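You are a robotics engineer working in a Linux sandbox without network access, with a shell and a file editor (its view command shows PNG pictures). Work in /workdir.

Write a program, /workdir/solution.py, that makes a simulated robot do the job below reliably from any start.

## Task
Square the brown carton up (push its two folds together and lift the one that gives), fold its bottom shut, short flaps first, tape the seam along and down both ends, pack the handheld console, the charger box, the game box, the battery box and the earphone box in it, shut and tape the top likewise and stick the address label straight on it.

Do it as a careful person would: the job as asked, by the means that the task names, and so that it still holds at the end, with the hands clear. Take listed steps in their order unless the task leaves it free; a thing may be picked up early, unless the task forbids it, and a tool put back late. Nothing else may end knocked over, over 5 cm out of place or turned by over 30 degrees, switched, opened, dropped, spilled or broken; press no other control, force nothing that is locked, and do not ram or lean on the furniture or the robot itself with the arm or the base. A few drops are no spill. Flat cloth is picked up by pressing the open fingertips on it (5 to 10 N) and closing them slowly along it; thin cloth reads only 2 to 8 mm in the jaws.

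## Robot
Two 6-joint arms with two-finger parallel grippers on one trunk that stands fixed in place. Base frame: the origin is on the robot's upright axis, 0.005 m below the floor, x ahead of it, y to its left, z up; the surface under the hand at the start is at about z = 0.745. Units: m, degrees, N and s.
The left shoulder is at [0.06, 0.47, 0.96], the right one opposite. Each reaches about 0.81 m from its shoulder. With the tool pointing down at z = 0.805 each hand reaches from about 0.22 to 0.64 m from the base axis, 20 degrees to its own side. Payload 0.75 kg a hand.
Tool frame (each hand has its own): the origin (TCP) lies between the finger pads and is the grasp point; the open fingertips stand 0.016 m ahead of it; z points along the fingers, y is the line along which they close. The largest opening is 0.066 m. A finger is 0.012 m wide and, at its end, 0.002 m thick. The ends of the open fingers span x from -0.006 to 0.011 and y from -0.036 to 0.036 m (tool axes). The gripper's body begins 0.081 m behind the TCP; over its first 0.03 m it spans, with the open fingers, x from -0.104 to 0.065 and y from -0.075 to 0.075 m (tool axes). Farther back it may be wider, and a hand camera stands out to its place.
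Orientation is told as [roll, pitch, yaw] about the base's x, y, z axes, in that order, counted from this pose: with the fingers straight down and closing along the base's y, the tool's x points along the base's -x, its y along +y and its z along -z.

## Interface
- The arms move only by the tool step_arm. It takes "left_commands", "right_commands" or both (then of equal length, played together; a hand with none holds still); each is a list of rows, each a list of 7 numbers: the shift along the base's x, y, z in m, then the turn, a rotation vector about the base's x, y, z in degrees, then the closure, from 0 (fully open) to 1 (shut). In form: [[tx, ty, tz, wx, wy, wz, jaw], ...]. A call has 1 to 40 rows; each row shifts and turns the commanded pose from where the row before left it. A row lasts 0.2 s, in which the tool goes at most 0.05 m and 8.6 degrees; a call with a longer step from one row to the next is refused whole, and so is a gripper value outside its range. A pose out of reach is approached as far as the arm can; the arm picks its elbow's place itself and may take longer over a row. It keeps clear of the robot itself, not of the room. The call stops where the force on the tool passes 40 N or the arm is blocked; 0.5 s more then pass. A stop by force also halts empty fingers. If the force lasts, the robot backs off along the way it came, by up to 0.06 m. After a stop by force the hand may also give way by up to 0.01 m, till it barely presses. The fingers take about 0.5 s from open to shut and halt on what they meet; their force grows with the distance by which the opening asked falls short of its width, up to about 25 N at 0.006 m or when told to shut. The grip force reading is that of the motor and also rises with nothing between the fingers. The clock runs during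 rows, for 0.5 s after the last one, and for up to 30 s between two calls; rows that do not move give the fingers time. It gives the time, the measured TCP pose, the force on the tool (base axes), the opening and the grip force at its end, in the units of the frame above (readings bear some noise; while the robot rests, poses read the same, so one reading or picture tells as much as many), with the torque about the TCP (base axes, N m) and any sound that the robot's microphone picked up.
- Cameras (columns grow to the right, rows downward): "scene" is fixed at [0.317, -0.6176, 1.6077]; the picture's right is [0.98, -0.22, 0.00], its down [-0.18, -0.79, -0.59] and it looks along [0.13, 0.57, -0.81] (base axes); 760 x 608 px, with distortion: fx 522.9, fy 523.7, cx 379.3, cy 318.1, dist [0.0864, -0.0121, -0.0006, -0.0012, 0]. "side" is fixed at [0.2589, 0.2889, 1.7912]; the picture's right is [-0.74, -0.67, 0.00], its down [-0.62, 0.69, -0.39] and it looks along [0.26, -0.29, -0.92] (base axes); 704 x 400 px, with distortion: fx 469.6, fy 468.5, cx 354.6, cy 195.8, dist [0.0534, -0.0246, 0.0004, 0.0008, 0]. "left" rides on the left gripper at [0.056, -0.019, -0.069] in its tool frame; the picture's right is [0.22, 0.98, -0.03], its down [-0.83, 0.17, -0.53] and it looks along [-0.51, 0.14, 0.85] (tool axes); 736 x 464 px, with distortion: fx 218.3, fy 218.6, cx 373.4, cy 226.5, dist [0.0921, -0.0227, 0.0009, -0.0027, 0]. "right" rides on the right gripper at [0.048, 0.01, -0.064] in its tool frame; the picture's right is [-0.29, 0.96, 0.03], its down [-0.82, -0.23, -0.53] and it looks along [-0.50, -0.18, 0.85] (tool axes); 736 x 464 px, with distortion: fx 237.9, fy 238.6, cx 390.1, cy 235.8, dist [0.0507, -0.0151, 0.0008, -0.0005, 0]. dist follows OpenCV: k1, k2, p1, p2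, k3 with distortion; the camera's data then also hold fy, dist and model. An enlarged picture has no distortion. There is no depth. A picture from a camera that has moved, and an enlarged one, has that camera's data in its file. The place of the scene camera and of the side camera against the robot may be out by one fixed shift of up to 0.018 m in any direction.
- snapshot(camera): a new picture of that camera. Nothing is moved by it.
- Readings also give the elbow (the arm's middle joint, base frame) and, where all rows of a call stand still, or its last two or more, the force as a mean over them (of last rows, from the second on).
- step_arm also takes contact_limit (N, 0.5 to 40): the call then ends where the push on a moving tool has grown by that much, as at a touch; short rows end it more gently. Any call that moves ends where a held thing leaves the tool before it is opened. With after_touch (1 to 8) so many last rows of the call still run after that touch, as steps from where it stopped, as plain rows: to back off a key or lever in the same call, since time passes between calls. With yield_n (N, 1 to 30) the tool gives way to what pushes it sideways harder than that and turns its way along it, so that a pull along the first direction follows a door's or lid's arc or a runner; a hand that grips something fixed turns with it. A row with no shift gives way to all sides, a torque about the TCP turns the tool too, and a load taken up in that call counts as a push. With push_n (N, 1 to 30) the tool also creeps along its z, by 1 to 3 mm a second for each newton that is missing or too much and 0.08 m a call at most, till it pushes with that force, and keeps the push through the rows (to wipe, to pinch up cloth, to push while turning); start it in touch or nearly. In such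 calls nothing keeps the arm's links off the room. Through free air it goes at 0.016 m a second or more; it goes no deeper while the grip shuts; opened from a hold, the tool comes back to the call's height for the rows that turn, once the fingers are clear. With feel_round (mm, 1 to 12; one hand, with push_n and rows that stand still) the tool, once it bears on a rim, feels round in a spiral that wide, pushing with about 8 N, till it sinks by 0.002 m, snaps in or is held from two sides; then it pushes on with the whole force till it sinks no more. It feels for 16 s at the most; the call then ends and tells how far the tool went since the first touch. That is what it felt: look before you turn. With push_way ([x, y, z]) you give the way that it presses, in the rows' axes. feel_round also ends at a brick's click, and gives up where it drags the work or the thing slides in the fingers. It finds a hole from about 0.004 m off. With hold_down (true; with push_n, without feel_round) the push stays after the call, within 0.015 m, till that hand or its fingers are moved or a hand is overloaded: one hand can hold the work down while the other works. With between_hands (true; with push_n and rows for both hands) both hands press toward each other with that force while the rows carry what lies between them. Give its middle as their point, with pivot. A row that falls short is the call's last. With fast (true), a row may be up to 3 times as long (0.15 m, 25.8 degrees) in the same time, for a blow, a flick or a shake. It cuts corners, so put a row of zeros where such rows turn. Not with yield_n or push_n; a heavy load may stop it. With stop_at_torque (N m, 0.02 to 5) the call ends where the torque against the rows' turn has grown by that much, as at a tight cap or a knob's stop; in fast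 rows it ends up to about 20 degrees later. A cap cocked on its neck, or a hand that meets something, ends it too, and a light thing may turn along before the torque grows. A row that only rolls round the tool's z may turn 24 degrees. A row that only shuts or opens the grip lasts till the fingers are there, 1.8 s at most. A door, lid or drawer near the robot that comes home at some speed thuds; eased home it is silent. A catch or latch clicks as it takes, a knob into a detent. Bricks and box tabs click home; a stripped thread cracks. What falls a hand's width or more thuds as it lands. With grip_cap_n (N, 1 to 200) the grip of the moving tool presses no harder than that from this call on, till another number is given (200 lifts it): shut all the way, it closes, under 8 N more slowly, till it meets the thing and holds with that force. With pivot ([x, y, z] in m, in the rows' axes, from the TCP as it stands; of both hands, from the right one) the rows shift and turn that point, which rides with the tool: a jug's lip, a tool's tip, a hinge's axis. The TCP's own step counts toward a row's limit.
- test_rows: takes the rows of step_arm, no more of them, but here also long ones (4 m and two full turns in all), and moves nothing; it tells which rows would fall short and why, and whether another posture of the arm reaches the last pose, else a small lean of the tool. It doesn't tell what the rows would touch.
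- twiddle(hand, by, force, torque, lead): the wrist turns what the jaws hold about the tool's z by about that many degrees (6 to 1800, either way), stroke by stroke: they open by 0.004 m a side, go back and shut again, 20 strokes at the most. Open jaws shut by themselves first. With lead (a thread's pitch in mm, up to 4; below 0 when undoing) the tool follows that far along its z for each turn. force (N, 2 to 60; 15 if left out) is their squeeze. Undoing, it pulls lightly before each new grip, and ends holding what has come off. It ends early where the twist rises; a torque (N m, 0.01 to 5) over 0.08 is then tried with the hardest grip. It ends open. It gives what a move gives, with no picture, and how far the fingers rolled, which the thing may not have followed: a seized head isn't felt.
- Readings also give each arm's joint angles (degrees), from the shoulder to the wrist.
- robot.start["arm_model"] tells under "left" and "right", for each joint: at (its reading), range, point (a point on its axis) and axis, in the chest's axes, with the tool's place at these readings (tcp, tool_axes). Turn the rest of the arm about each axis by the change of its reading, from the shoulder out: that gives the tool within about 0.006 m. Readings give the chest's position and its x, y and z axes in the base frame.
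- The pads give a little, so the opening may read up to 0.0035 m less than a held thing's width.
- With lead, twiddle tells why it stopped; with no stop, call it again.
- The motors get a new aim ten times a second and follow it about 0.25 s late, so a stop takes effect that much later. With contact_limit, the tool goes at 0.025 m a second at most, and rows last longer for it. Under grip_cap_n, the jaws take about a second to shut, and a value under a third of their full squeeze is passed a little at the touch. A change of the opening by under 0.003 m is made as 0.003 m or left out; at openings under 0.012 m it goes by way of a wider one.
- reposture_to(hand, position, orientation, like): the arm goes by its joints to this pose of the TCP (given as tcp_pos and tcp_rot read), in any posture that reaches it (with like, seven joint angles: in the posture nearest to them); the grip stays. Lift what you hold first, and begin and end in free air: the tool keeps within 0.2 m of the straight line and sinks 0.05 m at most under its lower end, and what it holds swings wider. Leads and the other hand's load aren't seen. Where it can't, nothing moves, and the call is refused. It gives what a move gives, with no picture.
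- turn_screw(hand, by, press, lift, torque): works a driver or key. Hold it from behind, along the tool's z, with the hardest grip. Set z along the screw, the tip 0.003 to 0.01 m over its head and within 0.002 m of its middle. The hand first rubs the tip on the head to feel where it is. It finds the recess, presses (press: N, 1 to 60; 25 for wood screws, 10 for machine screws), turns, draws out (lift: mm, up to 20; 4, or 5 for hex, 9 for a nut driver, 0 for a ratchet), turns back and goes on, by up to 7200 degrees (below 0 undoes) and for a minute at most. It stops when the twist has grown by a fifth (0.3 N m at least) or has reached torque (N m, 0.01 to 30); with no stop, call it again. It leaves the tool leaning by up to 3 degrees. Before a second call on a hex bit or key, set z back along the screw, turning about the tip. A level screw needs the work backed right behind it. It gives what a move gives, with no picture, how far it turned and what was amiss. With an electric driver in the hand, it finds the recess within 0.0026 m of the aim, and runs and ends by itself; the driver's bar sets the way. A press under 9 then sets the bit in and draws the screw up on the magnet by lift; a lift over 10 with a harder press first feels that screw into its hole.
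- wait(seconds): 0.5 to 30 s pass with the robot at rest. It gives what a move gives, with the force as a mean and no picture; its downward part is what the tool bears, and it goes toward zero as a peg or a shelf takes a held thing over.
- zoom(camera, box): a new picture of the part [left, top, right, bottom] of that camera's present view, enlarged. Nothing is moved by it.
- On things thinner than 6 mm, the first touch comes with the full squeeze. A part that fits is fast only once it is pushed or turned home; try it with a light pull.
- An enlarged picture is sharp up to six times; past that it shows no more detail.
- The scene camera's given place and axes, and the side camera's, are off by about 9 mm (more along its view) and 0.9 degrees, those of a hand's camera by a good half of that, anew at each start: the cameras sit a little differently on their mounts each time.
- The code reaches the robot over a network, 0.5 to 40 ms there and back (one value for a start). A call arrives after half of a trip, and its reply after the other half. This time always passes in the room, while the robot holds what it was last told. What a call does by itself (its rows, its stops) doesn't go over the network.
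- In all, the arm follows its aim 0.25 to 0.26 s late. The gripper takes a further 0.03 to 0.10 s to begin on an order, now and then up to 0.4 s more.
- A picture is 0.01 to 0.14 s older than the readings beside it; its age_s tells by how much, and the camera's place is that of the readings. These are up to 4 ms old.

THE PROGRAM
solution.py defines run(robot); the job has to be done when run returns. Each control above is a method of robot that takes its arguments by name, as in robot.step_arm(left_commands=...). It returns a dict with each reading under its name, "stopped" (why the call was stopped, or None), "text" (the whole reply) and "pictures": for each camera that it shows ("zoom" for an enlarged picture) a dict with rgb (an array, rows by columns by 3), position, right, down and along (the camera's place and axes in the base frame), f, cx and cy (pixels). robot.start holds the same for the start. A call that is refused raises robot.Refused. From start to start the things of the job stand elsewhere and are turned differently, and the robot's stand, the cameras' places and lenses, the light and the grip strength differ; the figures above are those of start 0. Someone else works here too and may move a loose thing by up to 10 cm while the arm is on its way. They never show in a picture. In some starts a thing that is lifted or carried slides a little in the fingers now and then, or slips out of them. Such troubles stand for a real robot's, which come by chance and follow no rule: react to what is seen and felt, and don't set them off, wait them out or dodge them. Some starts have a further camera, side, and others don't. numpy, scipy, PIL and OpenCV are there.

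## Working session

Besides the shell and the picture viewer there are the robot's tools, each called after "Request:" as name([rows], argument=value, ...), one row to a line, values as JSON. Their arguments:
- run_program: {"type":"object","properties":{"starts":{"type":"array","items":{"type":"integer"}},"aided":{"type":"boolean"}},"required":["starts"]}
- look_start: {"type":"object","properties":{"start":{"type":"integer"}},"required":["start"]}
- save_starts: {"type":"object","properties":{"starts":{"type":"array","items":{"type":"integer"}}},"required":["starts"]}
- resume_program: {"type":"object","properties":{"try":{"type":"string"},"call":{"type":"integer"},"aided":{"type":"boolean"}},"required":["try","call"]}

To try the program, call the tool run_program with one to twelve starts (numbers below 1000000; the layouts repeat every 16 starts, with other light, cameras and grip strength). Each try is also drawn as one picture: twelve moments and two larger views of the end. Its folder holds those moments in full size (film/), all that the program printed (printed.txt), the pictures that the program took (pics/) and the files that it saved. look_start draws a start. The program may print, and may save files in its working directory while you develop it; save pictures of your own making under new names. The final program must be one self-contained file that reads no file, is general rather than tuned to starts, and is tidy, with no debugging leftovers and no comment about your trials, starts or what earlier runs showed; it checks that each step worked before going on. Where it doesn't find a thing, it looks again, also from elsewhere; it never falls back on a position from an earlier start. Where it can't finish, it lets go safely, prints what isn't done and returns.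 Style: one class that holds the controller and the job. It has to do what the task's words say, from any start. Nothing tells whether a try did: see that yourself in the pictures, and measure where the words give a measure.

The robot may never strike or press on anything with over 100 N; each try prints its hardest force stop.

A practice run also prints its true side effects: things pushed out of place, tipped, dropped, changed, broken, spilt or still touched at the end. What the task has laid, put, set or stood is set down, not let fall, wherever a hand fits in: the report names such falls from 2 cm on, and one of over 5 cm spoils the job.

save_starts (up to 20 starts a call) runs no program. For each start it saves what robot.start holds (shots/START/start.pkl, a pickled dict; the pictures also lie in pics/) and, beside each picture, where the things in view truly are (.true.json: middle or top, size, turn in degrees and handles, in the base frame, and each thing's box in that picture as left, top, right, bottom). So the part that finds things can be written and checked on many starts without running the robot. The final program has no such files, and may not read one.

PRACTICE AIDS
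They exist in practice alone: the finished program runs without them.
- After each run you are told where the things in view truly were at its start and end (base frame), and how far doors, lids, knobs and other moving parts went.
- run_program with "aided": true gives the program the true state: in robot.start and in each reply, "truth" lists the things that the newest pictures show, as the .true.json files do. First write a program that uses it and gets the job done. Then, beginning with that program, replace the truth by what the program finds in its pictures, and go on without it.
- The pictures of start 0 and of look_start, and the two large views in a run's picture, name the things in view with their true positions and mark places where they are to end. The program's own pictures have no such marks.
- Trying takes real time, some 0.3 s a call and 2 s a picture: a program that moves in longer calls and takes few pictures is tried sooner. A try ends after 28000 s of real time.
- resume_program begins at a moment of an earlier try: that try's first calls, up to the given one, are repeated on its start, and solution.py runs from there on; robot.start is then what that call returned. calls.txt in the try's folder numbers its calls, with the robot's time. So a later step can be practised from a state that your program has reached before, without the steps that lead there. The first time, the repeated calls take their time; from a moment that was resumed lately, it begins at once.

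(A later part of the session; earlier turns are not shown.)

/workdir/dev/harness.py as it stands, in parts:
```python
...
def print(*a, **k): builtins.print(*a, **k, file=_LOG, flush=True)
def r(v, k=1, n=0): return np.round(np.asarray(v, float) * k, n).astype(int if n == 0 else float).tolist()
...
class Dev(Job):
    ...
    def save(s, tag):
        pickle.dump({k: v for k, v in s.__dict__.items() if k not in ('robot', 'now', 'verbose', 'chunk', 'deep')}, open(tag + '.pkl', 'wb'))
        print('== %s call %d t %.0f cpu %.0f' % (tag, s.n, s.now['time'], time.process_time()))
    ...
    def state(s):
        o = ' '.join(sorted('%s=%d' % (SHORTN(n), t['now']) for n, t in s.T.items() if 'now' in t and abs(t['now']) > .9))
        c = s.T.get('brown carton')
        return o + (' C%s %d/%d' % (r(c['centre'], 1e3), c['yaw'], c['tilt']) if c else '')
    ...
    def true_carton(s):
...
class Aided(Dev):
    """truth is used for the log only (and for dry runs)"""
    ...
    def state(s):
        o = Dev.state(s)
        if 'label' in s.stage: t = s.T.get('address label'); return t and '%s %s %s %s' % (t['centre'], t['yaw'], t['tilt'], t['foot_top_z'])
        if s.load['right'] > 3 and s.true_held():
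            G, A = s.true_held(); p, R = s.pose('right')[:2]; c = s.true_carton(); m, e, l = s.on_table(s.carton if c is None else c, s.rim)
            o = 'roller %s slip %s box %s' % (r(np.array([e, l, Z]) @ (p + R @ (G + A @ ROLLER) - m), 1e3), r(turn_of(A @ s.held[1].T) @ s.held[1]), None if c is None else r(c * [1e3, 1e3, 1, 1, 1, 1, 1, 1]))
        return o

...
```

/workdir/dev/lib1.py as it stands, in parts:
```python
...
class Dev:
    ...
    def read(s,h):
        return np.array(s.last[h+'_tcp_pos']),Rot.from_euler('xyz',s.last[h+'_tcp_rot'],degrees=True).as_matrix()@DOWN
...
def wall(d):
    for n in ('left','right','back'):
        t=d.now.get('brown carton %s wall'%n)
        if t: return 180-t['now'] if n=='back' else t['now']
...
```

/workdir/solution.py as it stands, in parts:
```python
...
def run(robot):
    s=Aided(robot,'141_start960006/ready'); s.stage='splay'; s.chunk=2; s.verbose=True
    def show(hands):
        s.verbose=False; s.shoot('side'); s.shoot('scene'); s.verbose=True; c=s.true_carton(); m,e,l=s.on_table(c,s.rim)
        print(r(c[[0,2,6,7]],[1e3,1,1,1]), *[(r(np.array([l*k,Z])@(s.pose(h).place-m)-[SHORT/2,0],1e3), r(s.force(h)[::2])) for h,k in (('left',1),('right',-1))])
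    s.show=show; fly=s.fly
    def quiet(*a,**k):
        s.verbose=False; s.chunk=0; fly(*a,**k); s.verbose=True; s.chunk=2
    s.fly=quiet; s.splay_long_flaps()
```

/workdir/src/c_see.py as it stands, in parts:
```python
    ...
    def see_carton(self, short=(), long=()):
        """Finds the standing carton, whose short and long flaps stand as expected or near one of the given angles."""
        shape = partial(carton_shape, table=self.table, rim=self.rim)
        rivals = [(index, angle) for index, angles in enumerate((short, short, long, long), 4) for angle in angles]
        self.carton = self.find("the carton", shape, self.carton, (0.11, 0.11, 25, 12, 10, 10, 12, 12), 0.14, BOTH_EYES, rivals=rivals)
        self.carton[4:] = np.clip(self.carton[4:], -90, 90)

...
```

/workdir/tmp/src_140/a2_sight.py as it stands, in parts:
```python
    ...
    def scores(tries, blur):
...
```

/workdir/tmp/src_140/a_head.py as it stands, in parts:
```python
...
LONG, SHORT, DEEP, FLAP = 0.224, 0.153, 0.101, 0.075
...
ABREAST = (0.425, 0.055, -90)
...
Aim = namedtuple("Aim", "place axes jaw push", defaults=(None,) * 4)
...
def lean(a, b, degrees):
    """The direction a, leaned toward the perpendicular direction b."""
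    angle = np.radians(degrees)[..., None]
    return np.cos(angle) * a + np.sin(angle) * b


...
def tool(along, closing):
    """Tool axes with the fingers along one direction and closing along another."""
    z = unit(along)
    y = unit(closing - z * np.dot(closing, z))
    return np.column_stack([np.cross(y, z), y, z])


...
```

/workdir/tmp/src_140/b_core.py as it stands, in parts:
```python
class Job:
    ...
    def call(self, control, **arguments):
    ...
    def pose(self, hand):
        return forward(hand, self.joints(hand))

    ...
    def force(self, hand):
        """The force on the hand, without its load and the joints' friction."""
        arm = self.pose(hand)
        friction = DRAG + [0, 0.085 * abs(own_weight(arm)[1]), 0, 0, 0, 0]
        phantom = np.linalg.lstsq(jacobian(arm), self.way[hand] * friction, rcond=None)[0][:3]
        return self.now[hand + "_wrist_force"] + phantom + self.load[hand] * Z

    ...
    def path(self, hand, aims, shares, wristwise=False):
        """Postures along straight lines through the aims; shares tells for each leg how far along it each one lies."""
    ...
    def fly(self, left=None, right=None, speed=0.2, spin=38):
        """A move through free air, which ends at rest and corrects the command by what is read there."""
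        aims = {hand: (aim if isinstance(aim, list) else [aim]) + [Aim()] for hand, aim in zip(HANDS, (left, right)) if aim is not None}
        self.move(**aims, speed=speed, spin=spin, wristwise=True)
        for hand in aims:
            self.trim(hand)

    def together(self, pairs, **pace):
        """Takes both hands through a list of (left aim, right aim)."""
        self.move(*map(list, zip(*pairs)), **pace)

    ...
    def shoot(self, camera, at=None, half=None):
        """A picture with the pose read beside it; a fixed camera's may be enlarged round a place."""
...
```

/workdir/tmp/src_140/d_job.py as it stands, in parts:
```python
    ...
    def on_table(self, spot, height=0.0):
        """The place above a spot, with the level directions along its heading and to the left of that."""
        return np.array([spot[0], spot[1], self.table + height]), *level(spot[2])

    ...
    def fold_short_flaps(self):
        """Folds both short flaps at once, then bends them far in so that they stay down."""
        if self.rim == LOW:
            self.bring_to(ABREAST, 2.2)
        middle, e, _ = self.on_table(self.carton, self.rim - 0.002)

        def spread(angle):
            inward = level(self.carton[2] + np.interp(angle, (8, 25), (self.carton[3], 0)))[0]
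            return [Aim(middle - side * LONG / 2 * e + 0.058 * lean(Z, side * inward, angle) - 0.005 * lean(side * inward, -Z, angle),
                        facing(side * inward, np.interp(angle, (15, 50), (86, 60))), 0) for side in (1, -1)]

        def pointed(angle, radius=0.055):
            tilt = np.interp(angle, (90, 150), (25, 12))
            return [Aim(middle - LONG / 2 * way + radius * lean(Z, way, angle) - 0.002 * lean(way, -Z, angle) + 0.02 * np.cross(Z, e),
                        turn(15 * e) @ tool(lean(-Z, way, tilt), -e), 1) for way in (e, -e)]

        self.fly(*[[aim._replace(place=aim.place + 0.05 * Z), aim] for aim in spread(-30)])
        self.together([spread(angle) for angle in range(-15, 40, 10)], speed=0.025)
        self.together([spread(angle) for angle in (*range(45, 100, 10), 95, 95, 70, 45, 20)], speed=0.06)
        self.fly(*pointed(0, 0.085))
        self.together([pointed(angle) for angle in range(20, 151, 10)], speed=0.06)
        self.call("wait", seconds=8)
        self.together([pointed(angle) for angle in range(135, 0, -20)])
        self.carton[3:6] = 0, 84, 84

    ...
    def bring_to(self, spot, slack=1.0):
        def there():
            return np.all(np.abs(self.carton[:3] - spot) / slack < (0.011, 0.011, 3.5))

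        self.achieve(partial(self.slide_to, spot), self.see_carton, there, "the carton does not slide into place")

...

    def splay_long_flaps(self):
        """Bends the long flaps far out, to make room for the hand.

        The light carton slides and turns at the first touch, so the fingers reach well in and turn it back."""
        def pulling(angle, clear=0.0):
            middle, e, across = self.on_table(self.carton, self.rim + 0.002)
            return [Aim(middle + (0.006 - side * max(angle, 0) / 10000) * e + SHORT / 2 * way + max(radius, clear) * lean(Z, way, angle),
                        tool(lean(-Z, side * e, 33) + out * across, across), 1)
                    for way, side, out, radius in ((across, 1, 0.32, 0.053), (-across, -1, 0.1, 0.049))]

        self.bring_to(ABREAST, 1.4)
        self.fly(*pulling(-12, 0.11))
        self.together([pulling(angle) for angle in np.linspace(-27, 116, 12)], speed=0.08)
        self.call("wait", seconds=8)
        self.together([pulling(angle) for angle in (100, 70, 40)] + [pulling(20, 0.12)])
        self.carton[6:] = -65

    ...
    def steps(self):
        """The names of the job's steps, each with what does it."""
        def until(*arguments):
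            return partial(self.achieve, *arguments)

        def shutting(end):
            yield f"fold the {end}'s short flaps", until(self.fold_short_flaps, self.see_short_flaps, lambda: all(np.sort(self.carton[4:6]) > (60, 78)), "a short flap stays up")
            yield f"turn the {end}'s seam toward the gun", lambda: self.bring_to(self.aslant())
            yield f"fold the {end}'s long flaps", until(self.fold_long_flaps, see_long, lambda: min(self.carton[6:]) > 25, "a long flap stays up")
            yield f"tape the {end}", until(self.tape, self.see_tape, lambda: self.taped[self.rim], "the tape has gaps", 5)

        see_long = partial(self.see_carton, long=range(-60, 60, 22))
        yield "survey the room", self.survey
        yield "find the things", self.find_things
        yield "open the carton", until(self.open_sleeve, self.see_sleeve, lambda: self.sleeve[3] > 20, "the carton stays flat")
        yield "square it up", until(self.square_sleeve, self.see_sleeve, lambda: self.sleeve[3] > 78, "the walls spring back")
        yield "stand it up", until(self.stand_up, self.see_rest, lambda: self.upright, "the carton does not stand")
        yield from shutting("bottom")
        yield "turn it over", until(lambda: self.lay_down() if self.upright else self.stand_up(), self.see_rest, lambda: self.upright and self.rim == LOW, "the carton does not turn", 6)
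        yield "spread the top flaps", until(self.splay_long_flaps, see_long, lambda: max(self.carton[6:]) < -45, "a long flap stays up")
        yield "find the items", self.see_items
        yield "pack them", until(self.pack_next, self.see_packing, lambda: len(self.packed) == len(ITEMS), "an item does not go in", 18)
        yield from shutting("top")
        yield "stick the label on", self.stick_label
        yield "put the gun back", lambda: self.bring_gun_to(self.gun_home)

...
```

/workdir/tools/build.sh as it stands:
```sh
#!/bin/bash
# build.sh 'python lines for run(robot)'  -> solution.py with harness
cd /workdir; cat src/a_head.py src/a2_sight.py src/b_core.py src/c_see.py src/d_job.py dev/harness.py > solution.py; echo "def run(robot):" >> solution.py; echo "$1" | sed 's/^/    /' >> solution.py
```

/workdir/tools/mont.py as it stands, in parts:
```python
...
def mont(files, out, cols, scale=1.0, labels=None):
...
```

Request:
resume_program(try="141_start960006", call=236, aided=true)

```text
start 960006: the program ran to its end; ended at 461 s after 41 calls; force stops 0; side effects: none; picture: runs/142_start960006/film.png
truly, at the start (base frame, m): brown carton middle [0.469, 0.156, 0.74], turned -95.0 degrees; handheld console middle [0.311, 0.454, 0.756], turned 94.0 degrees; brown carton inside top [0.425, 0.16, 0.817], turned -95.0 degrees; charger box middle [0.391, 0.411, 0.763], turned -95.0 degrees; game box middle [0.378, 0.539, 0.755], turned -41.0 degrees; battery box middle [0.486, 0.427, 0.756], turned 58.0 degrees; earphone box middle [0.504, 0.542, 0.759], turned -32.0 degrees; address label middle [0.461, -0.352, 0.821], turned -83.0 degrees; brown carton back bottom flap middle [0.368, 0.015, 0.749], turned to 0.0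 degrees (shut 90.0, open 0.0); brown carton right bottom flap middle [0.368, -0.021, 0.743], turned to -0.0 degrees (shut 90.0, open 0.0); brown carton back wall middle [0.456, 0.007, 0.749], turned to 178.0 degrees (shut 90.0, open 0.0); brown carton right wall middle [0.453, -0.028, 0.743], turned to 2.0 degrees (shut 90.0, open 0.0); black job board middle [0.413, 0.492, 0.742], turned -84.0 degrees; brown carton front bottom flap middle [0.381, 0.164, 0.74], turned to 0.0 degrees (shut 90.0, open 0.0); brown carton left bottom flap middle [0.388, 0.199, 0.746], turned to 0.0 degrees (shut 90.0, open 0.0); brown carton back top flap middle [0.545, -0.001, 0.749], turned to 0.0 degrees (shut 90.0, open 0.0)
truly, at the end (base frame, m): brown carton middle [0.508, 0.053, 0.791], turned -92.0 degrees; handheld console middle [0.311, 0.454, 0.756], turned 94.0 degrees; brown carton inside top [0.431, 0.055, 0.746], turned -92.0 degrees; charger box middle [0.391, 0.411, 0.763], turned -95.0 degrees; game box middle [0.378, 0.539, 0.755], turned -41.0 degrees; battery box middle [0.486, 0.427, 0.756], turned 58.0 degrees; earphone box middle [0.504, 0.542, 0.759], turned -32.0 degrees; address label middle [0.461, -0.352, 0.821], turned -83.0 degrees; brown carton back top flap middle [0.321, 0.057, 0.86], turned to -60.4 degrees (shut 90.0, open 0.0); brown carton front top flap middle [0.543, 0.052, 0.858], turned to -64.7 degrees (shut 90.0, open 0.0); brown carton left top flap middle [0.435, 0.166, 0.876], turned to 0.0 degrees (shut 90.0, open 0.0); brown carton right top flap middle [0.428, -0.057, 0.876], turned to 0.1 degrees (shut 90.0, open 0.0); brown carton back wall middle [0.355, 0.056, 0.791], turned to 90.7 degrees (shut 90.0, open 0.0); brown carton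 left wall middle [0.435, 0.166, 0.791], turned to 89.3 degrees (shut 90.0, open 0.0); brown carton right wall middle [0.428, -0.057, 0.791], turned to 89.3 degrees (shut 90.0, open 0.0); brown carton front bottom flap middle [0.47, 0.054, 0.74], turned to 90.2 degrees (shut 90.0, open 0.0)
truly, parts that move: brown carton back bottom flap turns from 90 (shut) to 0 (open) degrees: 0 at the start, -2.7 to 90.3 on the way, 90.2 at the end; brown carton right bottom flap turns from 90 (shut) to 0 (open) degrees: -0 at the start, -0 to 140.5 on the way, 90 at the end; brown carton back wall turns from 90 (shut) to 0 (open) degrees: 178 at the start, 45 to 178 on the way, 90.7 at the end; brown carton right wall turns from 90 (shut) to 0 (open) degrees: 2 at the start, 2 to 135 on the way, 89.3 at the end; brown carton front bottom flap turns from 90 (shut) to 0 (open) degrees: 0 at the start, -1.5 to 90.3 on the way, 90.2 at the end; brown carton left bottom flap turns from 90 (shut) to 0 (open) degrees: 0 at the start, 0 to 141.3 on the way, 89.9 at the end; brown carton back top flap turns from 90 (shut) to 0 (open) degrees: 0 at the start, -102.4 to 1.4 on the way, -60.4 at the end; brown carton left wall turns from 90 (shut) to 0 (open) degrees: 2 at the start, 2 to 89.9 on the way, 89.3 at the end
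```

```bash
cd /workdir && cat runs/142_start960006/log.txt; ls runs/142_start960006/pics | head -40
```

```text
[422, -89, -1, 1] ([-20, 80], [0, 0]) ([-25, 80], [0, 1])
[418, -89, -1, 0] ([-18, 50], [1, -1]) ([-29, 49], [1, 0])
[416, -95, -5, -7] ([2, 52], [-2, -1]) ([-15, 51], [4, -1])
[428, -95, -11, -27] ([8, 48], [-5, 1]) ([14, 52], [4, 0])
[434, -95, -29, -44] ([21, 44], [1, 5]) ([33, 42], [5, 1])
[434, -95, -56, -67] ([37, 30], [0, 7]) ([46, 25], [4, 3])
[433, -92, -88, -90] ([45, 8], [2, 5]) ([52, 2], [2, 3])
[433, -91, -106, -102] ([44, -5], [1, 4]) ([51, -9], [0, 4])
[432, -91, -84, -84] ([45, 10], [-1, 2]) ([52, 8], [1, 1])
[432, -92, -65, -64] ([37, 32], [0, -1]) ([46, 28], [1, -1])
[432, -92, -65, -60] ([31, 59], [0, 0]) ([42, 55], [0, -1])
[432, -92, -65, -60] ([34, 96], [1, -1]) ([45, 94], [0, -1])
[432, -92, -65, -60] ([35, 115], [1, -1]) ([48, 114], [1, 0])
273_zoom.json
273_zoom.png
277_side.json
277_side.png
278_scene.json
278_scene.png
280_side.json
280_side.png
281_scene.json
281_scene.png
283_side.json
283_side.png
284_scene.json
284_scene.png
286_side.json
286_side.png
287_scene.json
287_scene.png
289_side.json
289_side.png
290_scene.json
290_scene.png
292_side.json
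292_side.png
293_scene.json
293_scene.png
295_side.json
295_side.png
296_scene.json
296_scene.png
298_side.json
298_side.png
299_scene.json
299_scene.png
302_side.json
302_side.png
303_scene.json
303_scene.png
305_side.json
305_side.png
```

```bash
cd /workdir && sed -e "s/s.chunk=2/s.chunk=9/g" tmp/splay_probe.txt > tmp/p9.txt && tools/build.sh "$(cat tmp/p9.txt)"
```

```text
(no output)
```

Request:
resume_program(try="141_start960006", call=236, aided=true)

```text
start 960006: the program ran to its end; ended at 454 s after 11 calls; force stops 0; side effects: none; picture: runs/143_start960006/film.png
truly, at the start (base frame, m): brown carton middle [0.469, 0.156, 0.74], turned -95.0 degrees; handheld console middle [0.311, 0.454, 0.756], turned 94.0 degrees; brown carton inside top [0.425, 0.16, 0.817], turned -95.0 degrees; charger box middle [0.391, 0.411, 0.763], turned -95.0 degrees; game box middle [0.378, 0.539, 0.755], turned -41.0 degrees; battery box middle [0.486, 0.427, 0.756], turned 58.0 degrees; earphone box middle [0.504, 0.542, 0.759], turned -32.0 degrees; address label middle [0.461, -0.352, 0.821], turned -83.0 degrees; brown carton back bottom flap middle [0.368, 0.015, 0.749], turned to 0.0 degrees (shut 90.0, open 0.0); brown carton right bottom flap middle [0.368, -0.021, 0.743], turned to -0.0 degrees (shut 90.0, open 0.0); brown carton back wall middle [0.456, 0.007, 0.749], turned to 178.0 degrees (shut 90.0, open 0.0); brown carton right wall middle [0.453, -0.028, 0.743], turned to 2.0 degrees (shut 90.0, open 0.0); black job board middle [0.413, 0.492, 0.742], turned -84.0 degrees; brown carton front bottom flap middle [0.381, 0.164, 0.74], turned to 0.0 degrees (shut 90.0, open 0.0); brown carton left bottom flap middle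 [0.388, 0.199, 0.746], turned to 0.0 degrees (shut 90.0, open 0.0); brown carton back top flap middle [0.545, -0.001, 0.749], turned to 0.0 degrees (shut 90.0, open 0.0)
truly, at the end (base frame, m): brown carton middle [0.561, 0.055, 0.791], turned -92.0 degrees; handheld console middle [0.311, 0.454, 0.756], turned 94.0 degrees; brown carton inside top [0.484, 0.059, 0.746], turned -92.0 degrees; charger box middle [0.391, 0.411, 0.763], turned -95.0 degrees; game box middle [0.378, 0.539, 0.755], turned -41.0 degrees; battery box middle [0.486, 0.427, 0.756], turned 58.0 degrees; earphone box middle [0.504, 0.542, 0.759], turned -32.0 degrees; address label middle [0.461, -0.352, 0.821], turned -83.0 degrees; brown carton front top flap middle [0.561, 0.055, 0.879], turned to -0.0 degrees (shut 90.0, open 0.0); brown carton back top flap middle [0.39, 0.061, 0.875], turned to -27.0 degrees (shut 90.0, open 0.0); brown carton left top flap middle [0.488, 0.17, 0.876], turned to 0.0 degrees (shut 90.0, open 0.0); brown carton right top flap middle [0.479, -0.054, 0.876], turned to 0.1 degrees (shut 90.0, open 0.0); brown carton back wall middle [0.407, 0.06, 0.791], turned to 90.7 degrees (shut 90.0, open 0.0); brown carton left wall middle [0.488, 0.17, 0.791], turned to 89.3 degrees (shut 90.0, open 0.0); brown carton right wall middle [0.479, -0.054, 0.791], turned to 89.3 degrees (shut 90.0, open 0.0); brown carton front bottom flap middle [0.522, 0.057, 0.74], turned to 90.2 degrees (shut 90.0, open 0.0)
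truly, parts that move: brown carton back bottom flap turns from 90 (shut) to 0 (open) degrees: 0 at the start, 0 to 0 on the way, 0 at the end; brown carton right bottom flap turns from 90 (shut) to 0 (open) degrees: -0 at the start, -0 to -0 on the way, -0 at the end; brown carton back wall turns from 90 (shut) to 0 (open) degrees: 178 at the start, 90.7 to 178 on the way, 90.7 at the end; brown carton right wall turns from 90 (shut) to 0 (open) degrees: 2 at the start, 2 to 89.3 on the way, 89.3 at the end; brown carton front bottom flap turns from 90 (shut) to 0 (open) degrees: 0 at the start, 0 to 90.2 on the way, 90.2 at the end; brown carton left bottom flap turns from 90 (shut) to 0 (open) degrees: 0 at the start, 0 to 89.9 on the way, 89.9 at the end; brown carton back top flap turns from 90 (shut) to 0 (open) degrees: 0 at the start, -40.8 to 1.3 on the way, -27 at the end; brown carton left top flap turns from 90 (shut) to 0 (open) degrees: 0 at the start, 0 to 0 on the way, 0 at the end
```

```bash
cd /workdir && cat runs/143_start960006/log.txt; ls runs/143_start960006/pics | grep png | tr '\n' ' '; cat tools/mont.py
```

```text
[438, -92, -11, -41] ([7, 42], [-7, 1]) ([32, 47], [6, 2])
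[482, -93, 2, -27] ([-1, 2], [6, 12]) ([100, -18], [0, -2])
[484, -92, 0, -27] ([-20, 115], [0, -1]) ([101, 111], [1, -1])
274_zoom.png 277_side.png 278_scene.png 280_side.png 281_scene.png 284_side.png 285_scene.png import sys, numpy as np, cv2
def mont(files, out, cols, scale=1.0, labels=None):
    ims=[cv2.imread(f) if isinstance(f,str) else f for f in files]
    ims=[cv2.resize(i,None,fx=scale,fy=scale,interpolation=cv2.INTER_AREA if scale<1 else cv2.INTER_CUBIC) for i in ims]
    h=max(i.shape[0] for i in ims); w=max(i.shape[1] for i in ims)
    rows=(len(ims)+cols-1)//cols
    M=np.zeros((rows*h,cols*w,3),np.uint8)
    for k,i in enumerate(ims):
        r,c=divmod(k,cols)
        M[r*h:r*h+i.shape[0],c*w:c*w+i.shape[1]]=i
        t=labels[k] if labels else (files[k][-28:] if isinstance(files[k],str) else str(k))
        cv2.putText(M,str(t),(c*w+3,r*h+14),0,0.45,(0,255,255),1)
    cv2.imwrite(out,M)
if __name__=='__main__':
    mont(sys.argv[4:],sys.argv[1],int(sys.argv[2]),float(sys.argv[3]))
```

```bash
cd /workdir && P=runs/143_start960006/pics && python3 - <<'E'
import cv2,sys
sys.path.insert(0,'tools')
from mont import mont
P='runs/143_start960006/pics/'
ims=[]
for a,b in ((277,278),(280,281)):
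    s=cv2.imread(P+f'{a}_side.png'); c=cv2.imread(P+f'{b}_scene.png')
    print(s.shape,c.shape)
    ims+=[s,c]
mont(ims,'tmp/v.png',2,1.0)
E
```

```text
(400, 704, 3) (608, 760, 3)
(400, 704, 3) (608, 760, 3)
```

View /workdir/tmp/v.png

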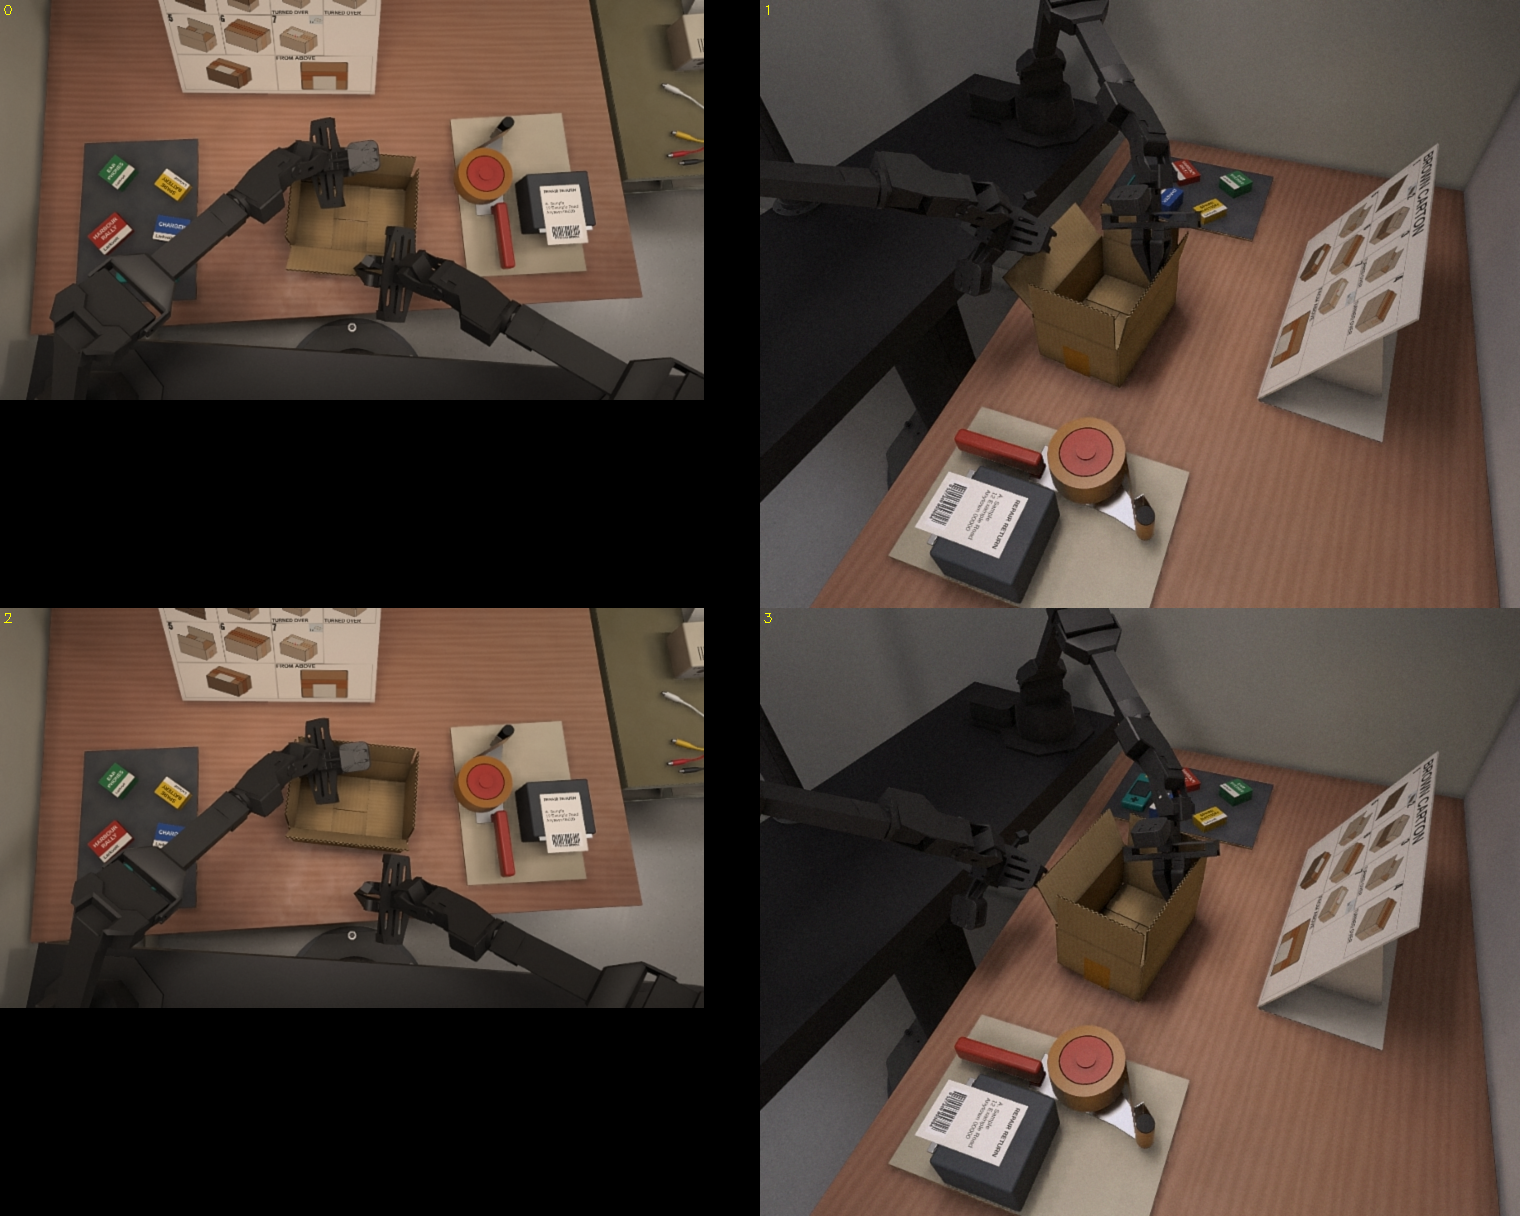

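```bash
cd /workdir && python3 - <<'E'
import re
s=open('src/d_job.py').read()
a=s.index('    def splay_long_flaps'); b=s.index('        self.call("wait", seconds=8)\n        self.together([pulling(angle) for angle in (100')
s=s[:a]+'''    def splay_long_flaps(self):
        """Bends the long flaps far out, to make room for the hand.

        Each holds the light carton against the push on the other. One that is bent already would give way, so it is first held at its crease."""
        def pulling(angle, clear=0.0):
            middle, e, across = self.on_table(self.carton, self.rim + 0.002)
            far, near = np.where(self.carton[6:] < max(self.carton[6:]) - 15, np.interp(angle, (35, 60), (0.015, 0.058)), 0.058).clip(clear)
            return [Aim(middle + 0.006 * e + SHORT / 2 * way + radius * lean(Z, way, angle), tool(lean(-Z, side * e, 33) + out * across, across), 1)
                    for way, side, out, radius in ((across, 1, 0.32, far), (-across, -1, 0.1, near))]

        self.bring_to(ABREAST, 1.4)
        self.fly(*pulling(-12, 0.11))
        self.together([pulling(angle) for angle in np.linspace(-22, 112, 11)], speed=0.08)
'''+s[b:]
open('src/d_job.py','w').write(s)
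E
grep -n "def see_carton" -A16 src/c_see.py; grep -n "def achieve" -A22 src/b_core.py
cat > tmp/p10.txt <<'E'
s=Aided(robot,'141_start960006/ready'); s.stage='splay'; s.carton=np.array([.489,.054,-92,0,1,3,2,-27.])
def show(hands):
    s.verbose=False; s.shoot('side'); s.shoot('scene'); s.verbose=True; c=s.true_carton(); m,e,l=s.on_table(c,s.rim)
    print(r(c[[0,2,6,7]],[1e3,1,1,1]), *[(r(np.array([l*k,Z])@(s.pose(h).place-m)-[SHORT/2,0],1e3), r(s.force(h)[::2])) for h,k in (('left',1),('right',-1))], s.state()[-28:])
s.bring_to(ABREAST,1.4); s.save('again'); s.show=show; s.verbose=True; s.splay_long_flaps()
E
tools/build.sh "$(cat tmp/p10.txt)"
```

```text
70:    def see_carton(self, short=(), long=()):
71-        """Finds the standing carton, whose short and long flaps stand as expected or near one of the given angles."""
72-        shape = partial(carton_shape, table=self.table, rim=self.rim)
73-        rivals = [(index, angle) for index, angles in enumerate((short, short, long, long), 4) for angle in angles]
74-        self.carton = self.find("the carton", shape, self.carton, (0.11, 0.11, 25, 12, 10, 10, 12, 12), 0.14, BOTH_EYES, rivals=rivals)
75-        self.carton[4:] = np.clip(self.carton[4:], -90, 90)
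76-
77-    def see_short_flaps(self):
78-        """Finds the carton and its short flaps. From one place a folded flap may seem to stand, so then its free edge is sought from several."""
79-        def free_edge(index, rows):
80-            lines, plates = carton_shape(rows, self.table, self.rim)
81-            return lines[:, [4 * index + 2]], plates
82-
83-        angles = range(0, 90, 20)
84-        self.see_carton(short=angles)
85-        for index in 4 + np.flatnonzero(self.carton[4:6] < 78):
86-            views = [view for views, _ in self.looks(self.on_table(self.carton, 0.12)[0], 0.2, BOTH_EYES) for view in views]
```

Request:
resume_program(try="141_start960006", call=245, aided=true)

```text
start 960006: the program ran to its end; ended at 494 s after 18 calls; force stops 0; side effects: none; picture: runs/144_start960006/film.png
truly, at the start (base frame, m): brown carton middle [0.469, 0.156, 0.74], turned -95.0 degrees; handheld console middle [0.311, 0.454, 0.756], turned 94.0 degrees; brown carton inside top [0.425, 0.16, 0.817], turned -95.0 degrees; charger box middle [0.391, 0.411, 0.763], turned -95.0 degrees; game box middle [0.378, 0.539, 0.755], turned -41.0 degrees; battery box middle [0.486, 0.427, 0.756], turned 58.0 degrees; earphone box middle [0.504, 0.542, 0.759], turned -32.0 degrees; address label middle [0.461, -0.352, 0.821], turned -83.0 degrees; brown carton back bottom flap middle [0.368, 0.015, 0.749], turned to 0.0 degrees (shut 90.0, open 0.0); brown carton right bottom flap middle [0.368, -0.021, 0.743], turned to -0.0 degrees (shut 90.0, open 0.0); brown carton back wall middle [0.456, 0.007, 0.749], turned to 178.0 degrees (shut 90.0, open 0.0); brown carton right wall middle [0.453, -0.028, 0.743], turned to 2.0 degrees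 (shut 90.0, open 0.0); black job board middle [0.413, 0.492, 0.742], turned -84.0 degrees; brown carton front bottom flap middle [0.381, 0.164, 0.74], turned to 0.0 degrees (shut 90.0, open 0.0); brown carton left bottom flap middle [0.388, 0.199, 0.746], turned to 0.0 degrees (shut 90.0, open 0.0); brown carton back top flap middle [0.545, -0.001, 0.749], turned to 0.0 degrees (shut 90.0, open 0.0)
truly, at the end (base frame, m): brown carton middle [0.506, 0.05, 0.791], turned -93.0 degrees; handheld console middle [0.311, 0.454, 0.756], turned 94.0 degrees; brown carton inside top [0.429, 0.054, 0.746], turned -93.0 degrees; charger box middle [0.391, 0.411, 0.763], turned -95.0 degrees; game box middle [0.378, 0.539, 0.755], turned -41.0 degrees; battery box middle [0.486, 0.427, 0.756], turned 58.0 degrees; earphone box middle [0.504, 0.542, 0.759], turned -32.0 degrees; address label middle [0.461, -0.352, 0.821], turned -83.0 degrees; brown carton front top flap middle [0.539, 0.049, 0.859], turned to -62.3 degrees (shut 90.0, open 0.0); brown carton back top flap middle [0.318, 0.058, 0.859], turned to -62.6 degrees (shut 90.0, open 0.0); brown carton left top flap middle [0.435, 0.165, 0.876], turned to 0.0 degrees (shut 90.0, open 0.0); brown carton right top flap middle [0.423, -0.058, 0.876], turned to 0.1 degrees (shut 90.0, open 0.0); brown carton back wall middle [0.352, 0.057, 0.791], turned to 90.7 degrees (shut 90.0, open 0.0); brown carton left wall middle [0.435, 0.165, 0.791], turned to 89.3 degrees (shut 90.0, open 0.0); brown carton right wall middle [0.423, -0.058, 0.791], turned to 89.3 degrees (shut 90.0, open 0.0); brown carton front bottom flap middle [0.468, 0.052, 0.74], turned to 90.2 degrees (shut 90.0, open 0.0)
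truly, parts that move: brown carton back bottom flap turns from 90 (shut) to 0 (open) degrees: 0 at the start, 0 to 90.2 on the way, 90.2 at the end; brown carton right bottom flap turns from 90 (shut) to 0 (open) degrees: -0 at the start, -0 to 89.9 on the way, 89.9 at the end; brown carton back wall turns from 90 (shut) to 0 (open) degrees: 178 at the start, 90.7 to 178 on the way, 90.7 at the end; brown carton right wall turns from 90 (shut) to 0 (open) degrees: 2 at the start, 2 to 89.3 on the way, 89.3 at the end; brown carton front bottom flap turns from 90 (shut) to 0 (open) degrees: 0 at the start, 0 to 90.2 on the way, 90.2 at the end; brown carton left bottom flap turns from 90 (shut) to 0 (open) degrees: 0 at the start, 0 to 89.9 on the way, 89.9 at the end; brown carton back top flap turns from 90 (shut) to 0 (open) degrees: 0 at the start, -105.9 to 1.3 on the way, -62.6 at the end; brown carton left top flap turns from 90 (shut) to 0 (open) degrees: 0 at the start, 0 to 0 on the way, 0 at the end
```

```bash
cd /workdir && cat runs/144_start960006/log.txt
```

```text
  carton [425, 53, -91, 0, 2, 2, 1, -26] err [3, -2, 0, -1, 2, 2, 1, 2] [0.24] #26
== again call 244 t 472 cpu 1
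[422, -91, 0, -28] ([-19, 109], [0, 0]) ([-25, 110], [1, -1]) tW=89 C[499, 54, 791] -91/90
[429, -93, -103, -105] ([53, -5], [1, 3]) ([53, -13], [0, 3]) tW=89 C[506, 50, 791] -93/90
[429, -93, -62, -63] ([36, 116], [0, 0]) ([45, 113], [0, -1]) tW=89 C[506, 50, 791] -93/90
```

```bash
cd /workdir && cat > tmp/p11.txt <<'E'
s=Aided(robot,'RUN/ready'); s.stage='splay'
def pulling(angle, clear=0.0):
    middle, e, across = s.on_table(s.carton, s.rim + 0.002)
    return [Aim(middle + 0.006 * e + SHORT / 2 * way + max(clear,radius) * lean(Z, way, min(angle,top)), tool(lean(-Z, side * e, 33) + out * across, across), 1)
            for way, side, out, radius, top in ((across, 1, 0.32, FAR), (-across, -1, 0.1, NEAR))]
s.fly(*pulling(-12, 0.11)); s.together([pulling(a) for a in np.linspace(-22, 112, 11)], speed=0.08); s.call('wait', seconds=8)
s.together([pulling(a) for a in (100, 70, 40)] + [pulling(20, 0.12)]); s.carton[6:]=-65
def show(hands):
    s.verbose=False; s.shoot('side'); s.shoot('scene'); s.verbose=True; c=s.true_carton(); m,e,l=s.on_table(c,s.rim)
    print(r(c[[0,2,6,7]],[1e3,1,1,1]), *[(r(np.array([l*k,Z])@(s.pose(h).place-m)-[SHORT/2,0],1e3), r(s.force(h)[::2])) for h,k in (('left',1),('right',-1))], s.state()[-22:])
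s.show=show
for _ in range(3):
    s.verbose=False; s.see_carton(long=range(-60,60,22)); scores()
    if max(s.carton[6:])<-45: break
    s.bring_to(ABREAST,1.4); s.verbose=True; s.splay_long_flaps()
E
tools/build.sh "$(sed -e 's/RUN/141_start960006/; s/FAR/.058,112/; s/NEAR/.025,112/' tmp/p11.txt)"
```

```text
(no output)
```

Request:
resume_program(try="141_start960006", call=236, aided=true)

```text
start 960006: the program ran to its end; ended at 548 s after 55 calls; force stops 0; side effects: none; picture: runs/145_start960006/film.png
truly, at the start (base frame, m): brown carton middle [0.469, 0.156, 0.74], turned -95.0 degrees; handheld console middle [0.311, 0.454, 0.756], turned 94.0 degrees; brown carton inside top [0.425, 0.16, 0.817], turned -95.0 degrees; charger box middle [0.391, 0.411, 0.763], turned -95.0 degrees; game box middle [0.378, 0.539, 0.755], turned -41.0 degrees; battery box middle [0.486, 0.427, 0.756], turned 58.0 degrees; earphone box middle [0.504, 0.542, 0.759], turned -32.0 degrees; address label middle [0.461, -0.352, 0.821], turned -83.0 degrees; brown carton back bottom flap middle [0.368, 0.015, 0.749], turned to 0.0 degrees (shut 90.0, open 0.0); brown carton right bottom flap middle [0.368, -0.021, 0.743], turned to -0.0 degrees (shut 90.0, open 0.0); brown carton back wall middle [0.456, 0.007, 0.749], turned to 178.0 degrees (shut 90.0, open 0.0); brown carton right wall middle [0.453, -0.028, 0.743], turned to 2.0 degrees (shut 90.0, open 0.0); black job board middle [0.413, 0.492, 0.742], turned -84.0 degrees; brown carton front bottom flap middle [0.381, 0.164, 0.74], turned to 0.0 degrees (shut 90.0, open 0.0); brown carton left bottom flap middle [0.388, 0.199, 0.746], turned to 0.0 degrees (shut 90.0, open 0.0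); brown carton back top flap middle [0.545, -0.001, 0.749], turned to 0.0 degrees (shut 90.0, open 0.0)
truly, at the end (base frame, m): brown carton middle [0.498, 0.053, 0.791], turned -91.0 degrees; handheld console middle [0.311, 0.454, 0.756], turned 94.0 degrees; brown carton inside top [0.421, 0.054, 0.746], turned -91.0 degrees; charger box middle [0.391, 0.411, 0.763], turned -95.0 degrees; game box middle [0.378, 0.539, 0.755], turned -41.0 degrees; battery box middle [0.486, 0.427, 0.756], turned 58.0 degrees; earphone box middle [0.504, 0.542, 0.759], turned -32.0 degrees; address label middle [0.461, -0.352, 0.821], turned -83.0 degrees; brown carton left top flap middle [0.423, 0.166, 0.876], turned to -1.3 degrees (shut 90.0, open 0.0); brown carton right top flap middle [0.419, -0.059, 0.876], turned to 0.1 degrees (shut 90.0, open 0.0); brown carton back top flap middle [0.31, 0.054, 0.859], turned to -62.9 degrees (shut 90.0, open 0.0); brown carton left wall middle [0.423, 0.165, 0.791], turned to 89.3 degrees (shut 90.0, open 0.0); brown carton right wall middle [0.419, -0.059, 0.791], turned to 89.3 degrees (shut 90.0, open 0.0); brown carton back wall middle [0.344, 0.053, 0.791], turned to 90.7 degrees (shut 90.0, open 0.0); brown carton front top flap middle [0.532, 0.052, 0.858], turned to -63.2 degrees (shut 90.0, open 0.0); brown carton left bottom flap middle [0.422, 0.127, 0.744], turned to 89.8 degrees (shut 90.0, open 0.0)
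truly, parts that move: brown carton back bottom flap turns from 90 (shut) to 0 (open) degrees: 0 at the start, 0 to 90.2 on the way, 90.2 at the end; brown carton right bottom flap turns from 90 (shut) to 0 (open) degrees: -0 at the start, -0 to 89.9 on the way, 89.9 at the end; brown carton back wall turns from 90 (shut) to 0 (open) degrees: 178 at the start, 90.7 to 178 on the way, 90.7 at the end; brown carton right wall turns from 90 (shut) to 0 (open) degrees: 2 at the start, 2 to 89.3 on the way, 89.3 at the end; brown carton front bottom flap turns from 90 (shut) to 0 (open) degrees: 0 at the start, 0 to 90.2 on the way, 90.1 at the end; brown carton left bottom flap turns from 90 (shut) to 0 (open) degrees: 0 at the start, 0 to 89.9 on the way, 89.8 at the end; brown carton back top flap turns from 90 (shut) to 0 (open) degrees: 0 at the start, -106.5 to 1.3 on the way, -62.9 at the end; brown carton left top flap turns from 90 (shut) to 0 (open) degrees: 0 at the start, -1.4 to 0 on the way, -1.3 at the end
```

```bash
cd /workdir && cut -c1-120 runs/145_start960006/log.txt; tools/build.sh "$(sed -e 's/RUN/141_start960005/; s/FAR/.025,0/; s/NEAR/.058,112/' tmp/p11.txt)"
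```

```text
  carton [389, 47, -102, -1, 1, 2, -62, -11] err [1, 0, 0, -1, 2, 2, 0, 2] [0.23, 0.23, 0.19, 0.19, 0.21, 0.2, 0.2, 0.23
  carton [425, 55, -90, -1, 1, -1, -62, -11] err [1, 0, 0, -2, 2, -1, 0, 2] [0.23] #27
[424, -90, -62, -13] ([-21, 111], [3, 0]) ([-24, 111], [1, 0]) C[501, 55, 791] -90/90
[361, -95, -73, -27] ([125, -10], [6, 2]) ([-13, 8], [-8, 21]) C[438, 48, 791] -95/90
[385, -89, -62, -62] ([79, 115], [2, 0]) ([2, 112], [0, -1]) C[424, 64, 791] -90/90
  carton [348, 63, -89, -1, 0, 2, -62, -16] err [1, 0, 0, -2, 1, 2, 1, 2] [0.23, 0.23, 0.2, 0.19, 0.2, 0.19, 0.2, 0.22, 
  carton [425, 54, -90, -1, -1, 2, -61, -16] err [1, 0, 0, -1, 0, 1, 1, 2] [0.23] #29
[424, -90, -62, -18] ([-22, 110], [1, -1]) ([-24, 113], [1, 0]) C[501, 55, 791] -90/90
[422, -91, -106, -106] ([59, -10], [1, 3]) ([45, -12], [0, 5]) C[499, 52, 791] -91/90
[421, -91, -63, -63] ([45, 113], [3, 0]) ([37, 112], [0, -1]) C[498, 53, 791] -91/90
  carton [423, 52, -91, 0, 0, 3, -62, -60] err [2, -1, 0, -1, 2, 3, 2, 3] [0.28, 0.28, 0.25, 0.25, 0.25, 0.25, 0.25, 0.2
```

Request:
resume_program(try="141_start960005", call=236, aided=true)

```text
start 960005: the program ran to its end; ended at 563 s after 65 calls; force stops 0; side effects: none; picture: runs/146_start960005/film.png
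truly, at the start (base frame, m): brown carton middle [0.47, 0.054, 0.746], turned -92.0 degrees; handheld console middle [0.485, 0.475, 0.762], turned 163.0 degrees; brown carton inside top [0.425, 0.055, 0.823], turned -92.0 degrees; charger box middle [0.451, 0.376, 0.769], turned 103.0 degrees; game box middle [0.564, 0.378, 0.761], turned 110.0 degrees; battery box middle [0.482, 0.258, 0.762], turned -174.0 degrees; earphone box middle [0.587, 0.277, 0.765], turned -155.0 degrees; address label middle [0.418, -0.393, 0.828], turned -88.0 degrees; brown carton back bottom flap middle [0.377, -0.093, 0.755], turned to 0.0 degrees (shut 90.0, open 0.0); brown carton front bottom flap middle [0.381, 0.057, 0.746], turned to 0.0 degrees (shut 90.0, open 0.0); brown carton left bottom flap middle [0.386, 0.092, 0.753], turned to 0.0 degrees (shut 90.0, open 0.0); brown carton right bottom flap middle [0.379, -0.128, 0.749], turned to -0.0 degrees (shut 90.0, open 0.0); black job board middle [0.542, 0.367, 0.748], turned -172.0 degrees; brown carton back wall middle [0.465, -0.096, 0.755], turned to 178.0 degrees (shut 90.0, open 0.0); brown carton left wall middle [0.471, 0.089, 0.753], turned to 2.0 degrees (shut 90.0, open 0.0); brown carton right wall middle [0.464, -0.131, 0.749], turned to 2.0 degrees (shut 90.0, open 0.0)
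truly, at the end (base frame, m): brown carton middle [0.566, 0.052, 0.797], turned -97.0 degrees; handheld console middle [0.485, 0.475, 0.762], turned 163.0 degrees; brown carton inside top [0.49, 0.062, 0.752], turned -97.0 degrees; charger box middle [0.451, 0.376, 0.769], turned 103.0 degrees; game box middle [0.564, 0.378, 0.761], turned 110.0 degrees; battery box middle [0.482, 0.258, 0.762], turned -174.0 degrees; earphone box middle [0.587, 0.277, 0.765], turned -155.0 degrees; address label middle [0.418, -0.393, 0.828], turned -88.0 degrees; brown carton front top flap middle [0.566, 0.052, 0.886], turned to 0.2 degrees (shut 90.0, open 0.0); brown carton back top flap middle [0.381, 0.075, 0.866], turned to -60.5 degrees (shut 90.0, open 0.0); brown carton left top flap middle [0.504, 0.172, 0.882], turned to 0.0 degrees (shut 90.0, open 0.0); brown carton right top flap middle [0.476, -0.049, 0.882], turned to 0.1 degrees (shut 90.0, open 0.0); brown carton back wall middle [0.414, 0.071, 0.797], turned to 90.5 degrees (shut 90.0, open 0.0); brown carton left wall middle [0.504, 0.172, 0.797], turned to 89.5 degrees (shut 90.0, open 0.0); brown carton right wall middle [0.476, -0.05, 0.797], turned to 89.5 degrees (shut 90.0, open 0.0); brown carton front bottom flap middle [0.529, 0.057, 0.746], turned to 90.1 degrees (shut 90.0, open 0.0)
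truly, parts that move: brown carton back bottom flap turns from 90 (shut) to 0 (open) degrees: 0 at the start, -2.3 to 90.3 on the way, 90.2 at the end; brown carton front bottom flap turns from 90 (shut) to 0 (open) degrees: 0 at the start, -2.6 to 90.3 on the way, 90.1 at the end; brown carton left bottom flap turns from 90 (shut) to 0 (open) degrees: 0 at the start, 0 to 141.8 on the way, 89.8 at the end; brown carton right bottom flap turns from 90 (shut) to 0 (open) degrees: -0 at the start, -0 to 140.8 on the way, 89.8 at the end; brown carton back wall turns from 90 (shut) to 0 (open) degrees: 178 at the start, 45 to 178 on the way, 90.5 at the end; brown carton left wall turns from 90 (shut) to 0 (open) degrees: 2 at the start, 2 to 135 on the way, 89.5 at the end; brown carton right wall turns from 90 (shut) to 0 (open) degrees: 2 at the start, 2 to 135 on the way, 89.5 at the end; brown carton back top flap turns from 90 (shut) to 0 (open) degrees: 0 at the start, -103.1 to 1.7 on the way, -60.5 at the end
```

```bash
cd /workdir && cut -c1-120 runs/146_start960005/log.txt
```

```text
  carton [430, 61, -93, 1, 0, 1, -3, -60] err [0, -2, -1, 0, 0, 1, -1, 1] [0.22, 0.22, 0.22, 0.23, 0.23, 0.22, 0.22, 0.2
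[430, -92, -2, -61] ([-22, 110], [1, -1]) ([-23, 111], [1, 0]) C[506, 61, 797] -92/90
[497, -97, 1, -60] ([-4, 0], [5, 10]) ([119, -19], [0, -1]) C[572, 54, 797] -97/88
[496, -96, 0, -60] ([-24, 115], [1, -1]) ([107, 113], [0, 0]) C[572, 54, 797] -96/90
  carton [497, 60, -97, 1, 1, 2, 0, -62] err [2, -2, -1, 1, 1, 2, 0, -1] [0.23, 0.23, 0.23, 0.22, 0.25, 0.24, 0.24, 0.25
  carton [426, 56, -90, 0, 1, 1, -1, -58] err [0, -1, -1, 0, 1, 1, -1, 2] [0.24] #28
[426, -89, 0, -60] ([-23, 112], [0, 0]) ([-24, 110], [0, 0]) C[502, 59, 797] -89/90
[493, -96, 2, -60] ([-4, 0], [5, 12]) ([119, -19], [2, 0]) C[568, 55, 797] -96/88
[490, -95, 0, -60] ([-21, 114], [2, -1]) ([104, 113], [0, -1]) C[566, 55, 797] -95/90
  carton [491, 59, -96, 1, 1, 1, -1, -60] err [1, -2, -1, 1, 1, 1, -1, 0] [0.25, 0.25, 0.24, 0.24, 0.26, 0.25, 0.25, 0.2
  carton [426, 55, -91, 0, 1, 2, -1, -60] err [0, -1, -1, 0, 1, 2, -1, 1] [0.24] #30
[426, -90, 0, -60] ([-22, 109], [1, 0]) ([-23, 111], [4, 1]) C[503, 57, 797] -90/90
[492, -97, 1, -60] ([-4, -1], [6, 12]) ([116, -19], [1, -1]) C[567, 52, 797] -98/89
[490, -97, 0, -60] ([-23, 115], [2, 0]) ([102, 113], [-1, -1]) C[566, 52, 797] -97/90
```

```bash
cd /workdir && python3 - <<'E'
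s=open('src/d_job.py').read()
a=s.index('    def splay_long_flaps'); b=s.index('        self.bring_to(ABREAST, 1.4)\n        self.fly(*pulling(-12')
s=s[:a]+'''    def splay_long_flaps(self):
        """Bends the long flaps far out, to make room for the hand.

        Each holds the light carton against the push on the other. One that is bent already would give way, so there the fingers hold the wall."""
        def pulling(angle, radius=0.058):
            middle, e, across = self.on_table(self.carton, self.rim + 0.002)
            far, near = (self.carton[6:] < max(self.carton[6:]) - 15) & (radius < FLAP)
            return [Aim(middle + 0.006 * e + SHORT / 2 * way + (-0.012 * (way + Z) if holds else radius * lean(Z, way, angle)),
                        tool(lean(-Z, side * e, 33) + out * across, across), 1)
                    for way, side, out, holds in ((across, 1, 0.32, far), (-across, -1, 0.1, near))]

'''+s[b:]
s=s.replace('''lambda: max(self.carton[6:]) < -45, "a long flap stays up")''','''lambda: max(self.carton[6:]) < -45, "a long flap stays up", 6)''')
open('src/d_job.py','w').write(s)
E
grep -n "def achieve" -A22 src/*.py | cut -d- -f3-
tools/build.sh "$(sed -e 's/RUN/141_start960005/; s/FAR/.025,0/; s/NEAR/.058,48/' tmp/p11.txt)"
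```

```text
src/d_job.py:4:    def achieve(self, step, see, done, failure, tries=4):
        """Repeats a step till it is seen to have worked."""
        while not done():
            if not tries:
                raise RuntimeError(failure)
            tries -= 1
            try:
                step()
            except RuntimeError as mishap:
                failure = str(mishap)
                self.withdraw()
            see()

    def pressing(self, hand, place, force=0, toward=0):
        """The aim of nearly shut fingertips on a level surface; they lean out as far as the reach needs, and toward an obstacle.

        Near the shoulder they lean in, lest the folded arm wedge itself as it drags outward."""
        reach = (place - SHOULDER[hand]) * [1, 1, 0] + toward
        return Aim(place, facing(unit(reach), np.interp(np.linalg.norm(reach), (0.22, 0.47, 0.68, 0.74), (-25, 0, 38, 52))), 0.75, -force * Z)

    def on_table(self, spot, height=0.0):
        """The place above a spot, with the level directions along its heading and to the left of that."""
        return np.array([spot[0], spot[1], self.table + height]), *level(spot[2])
```

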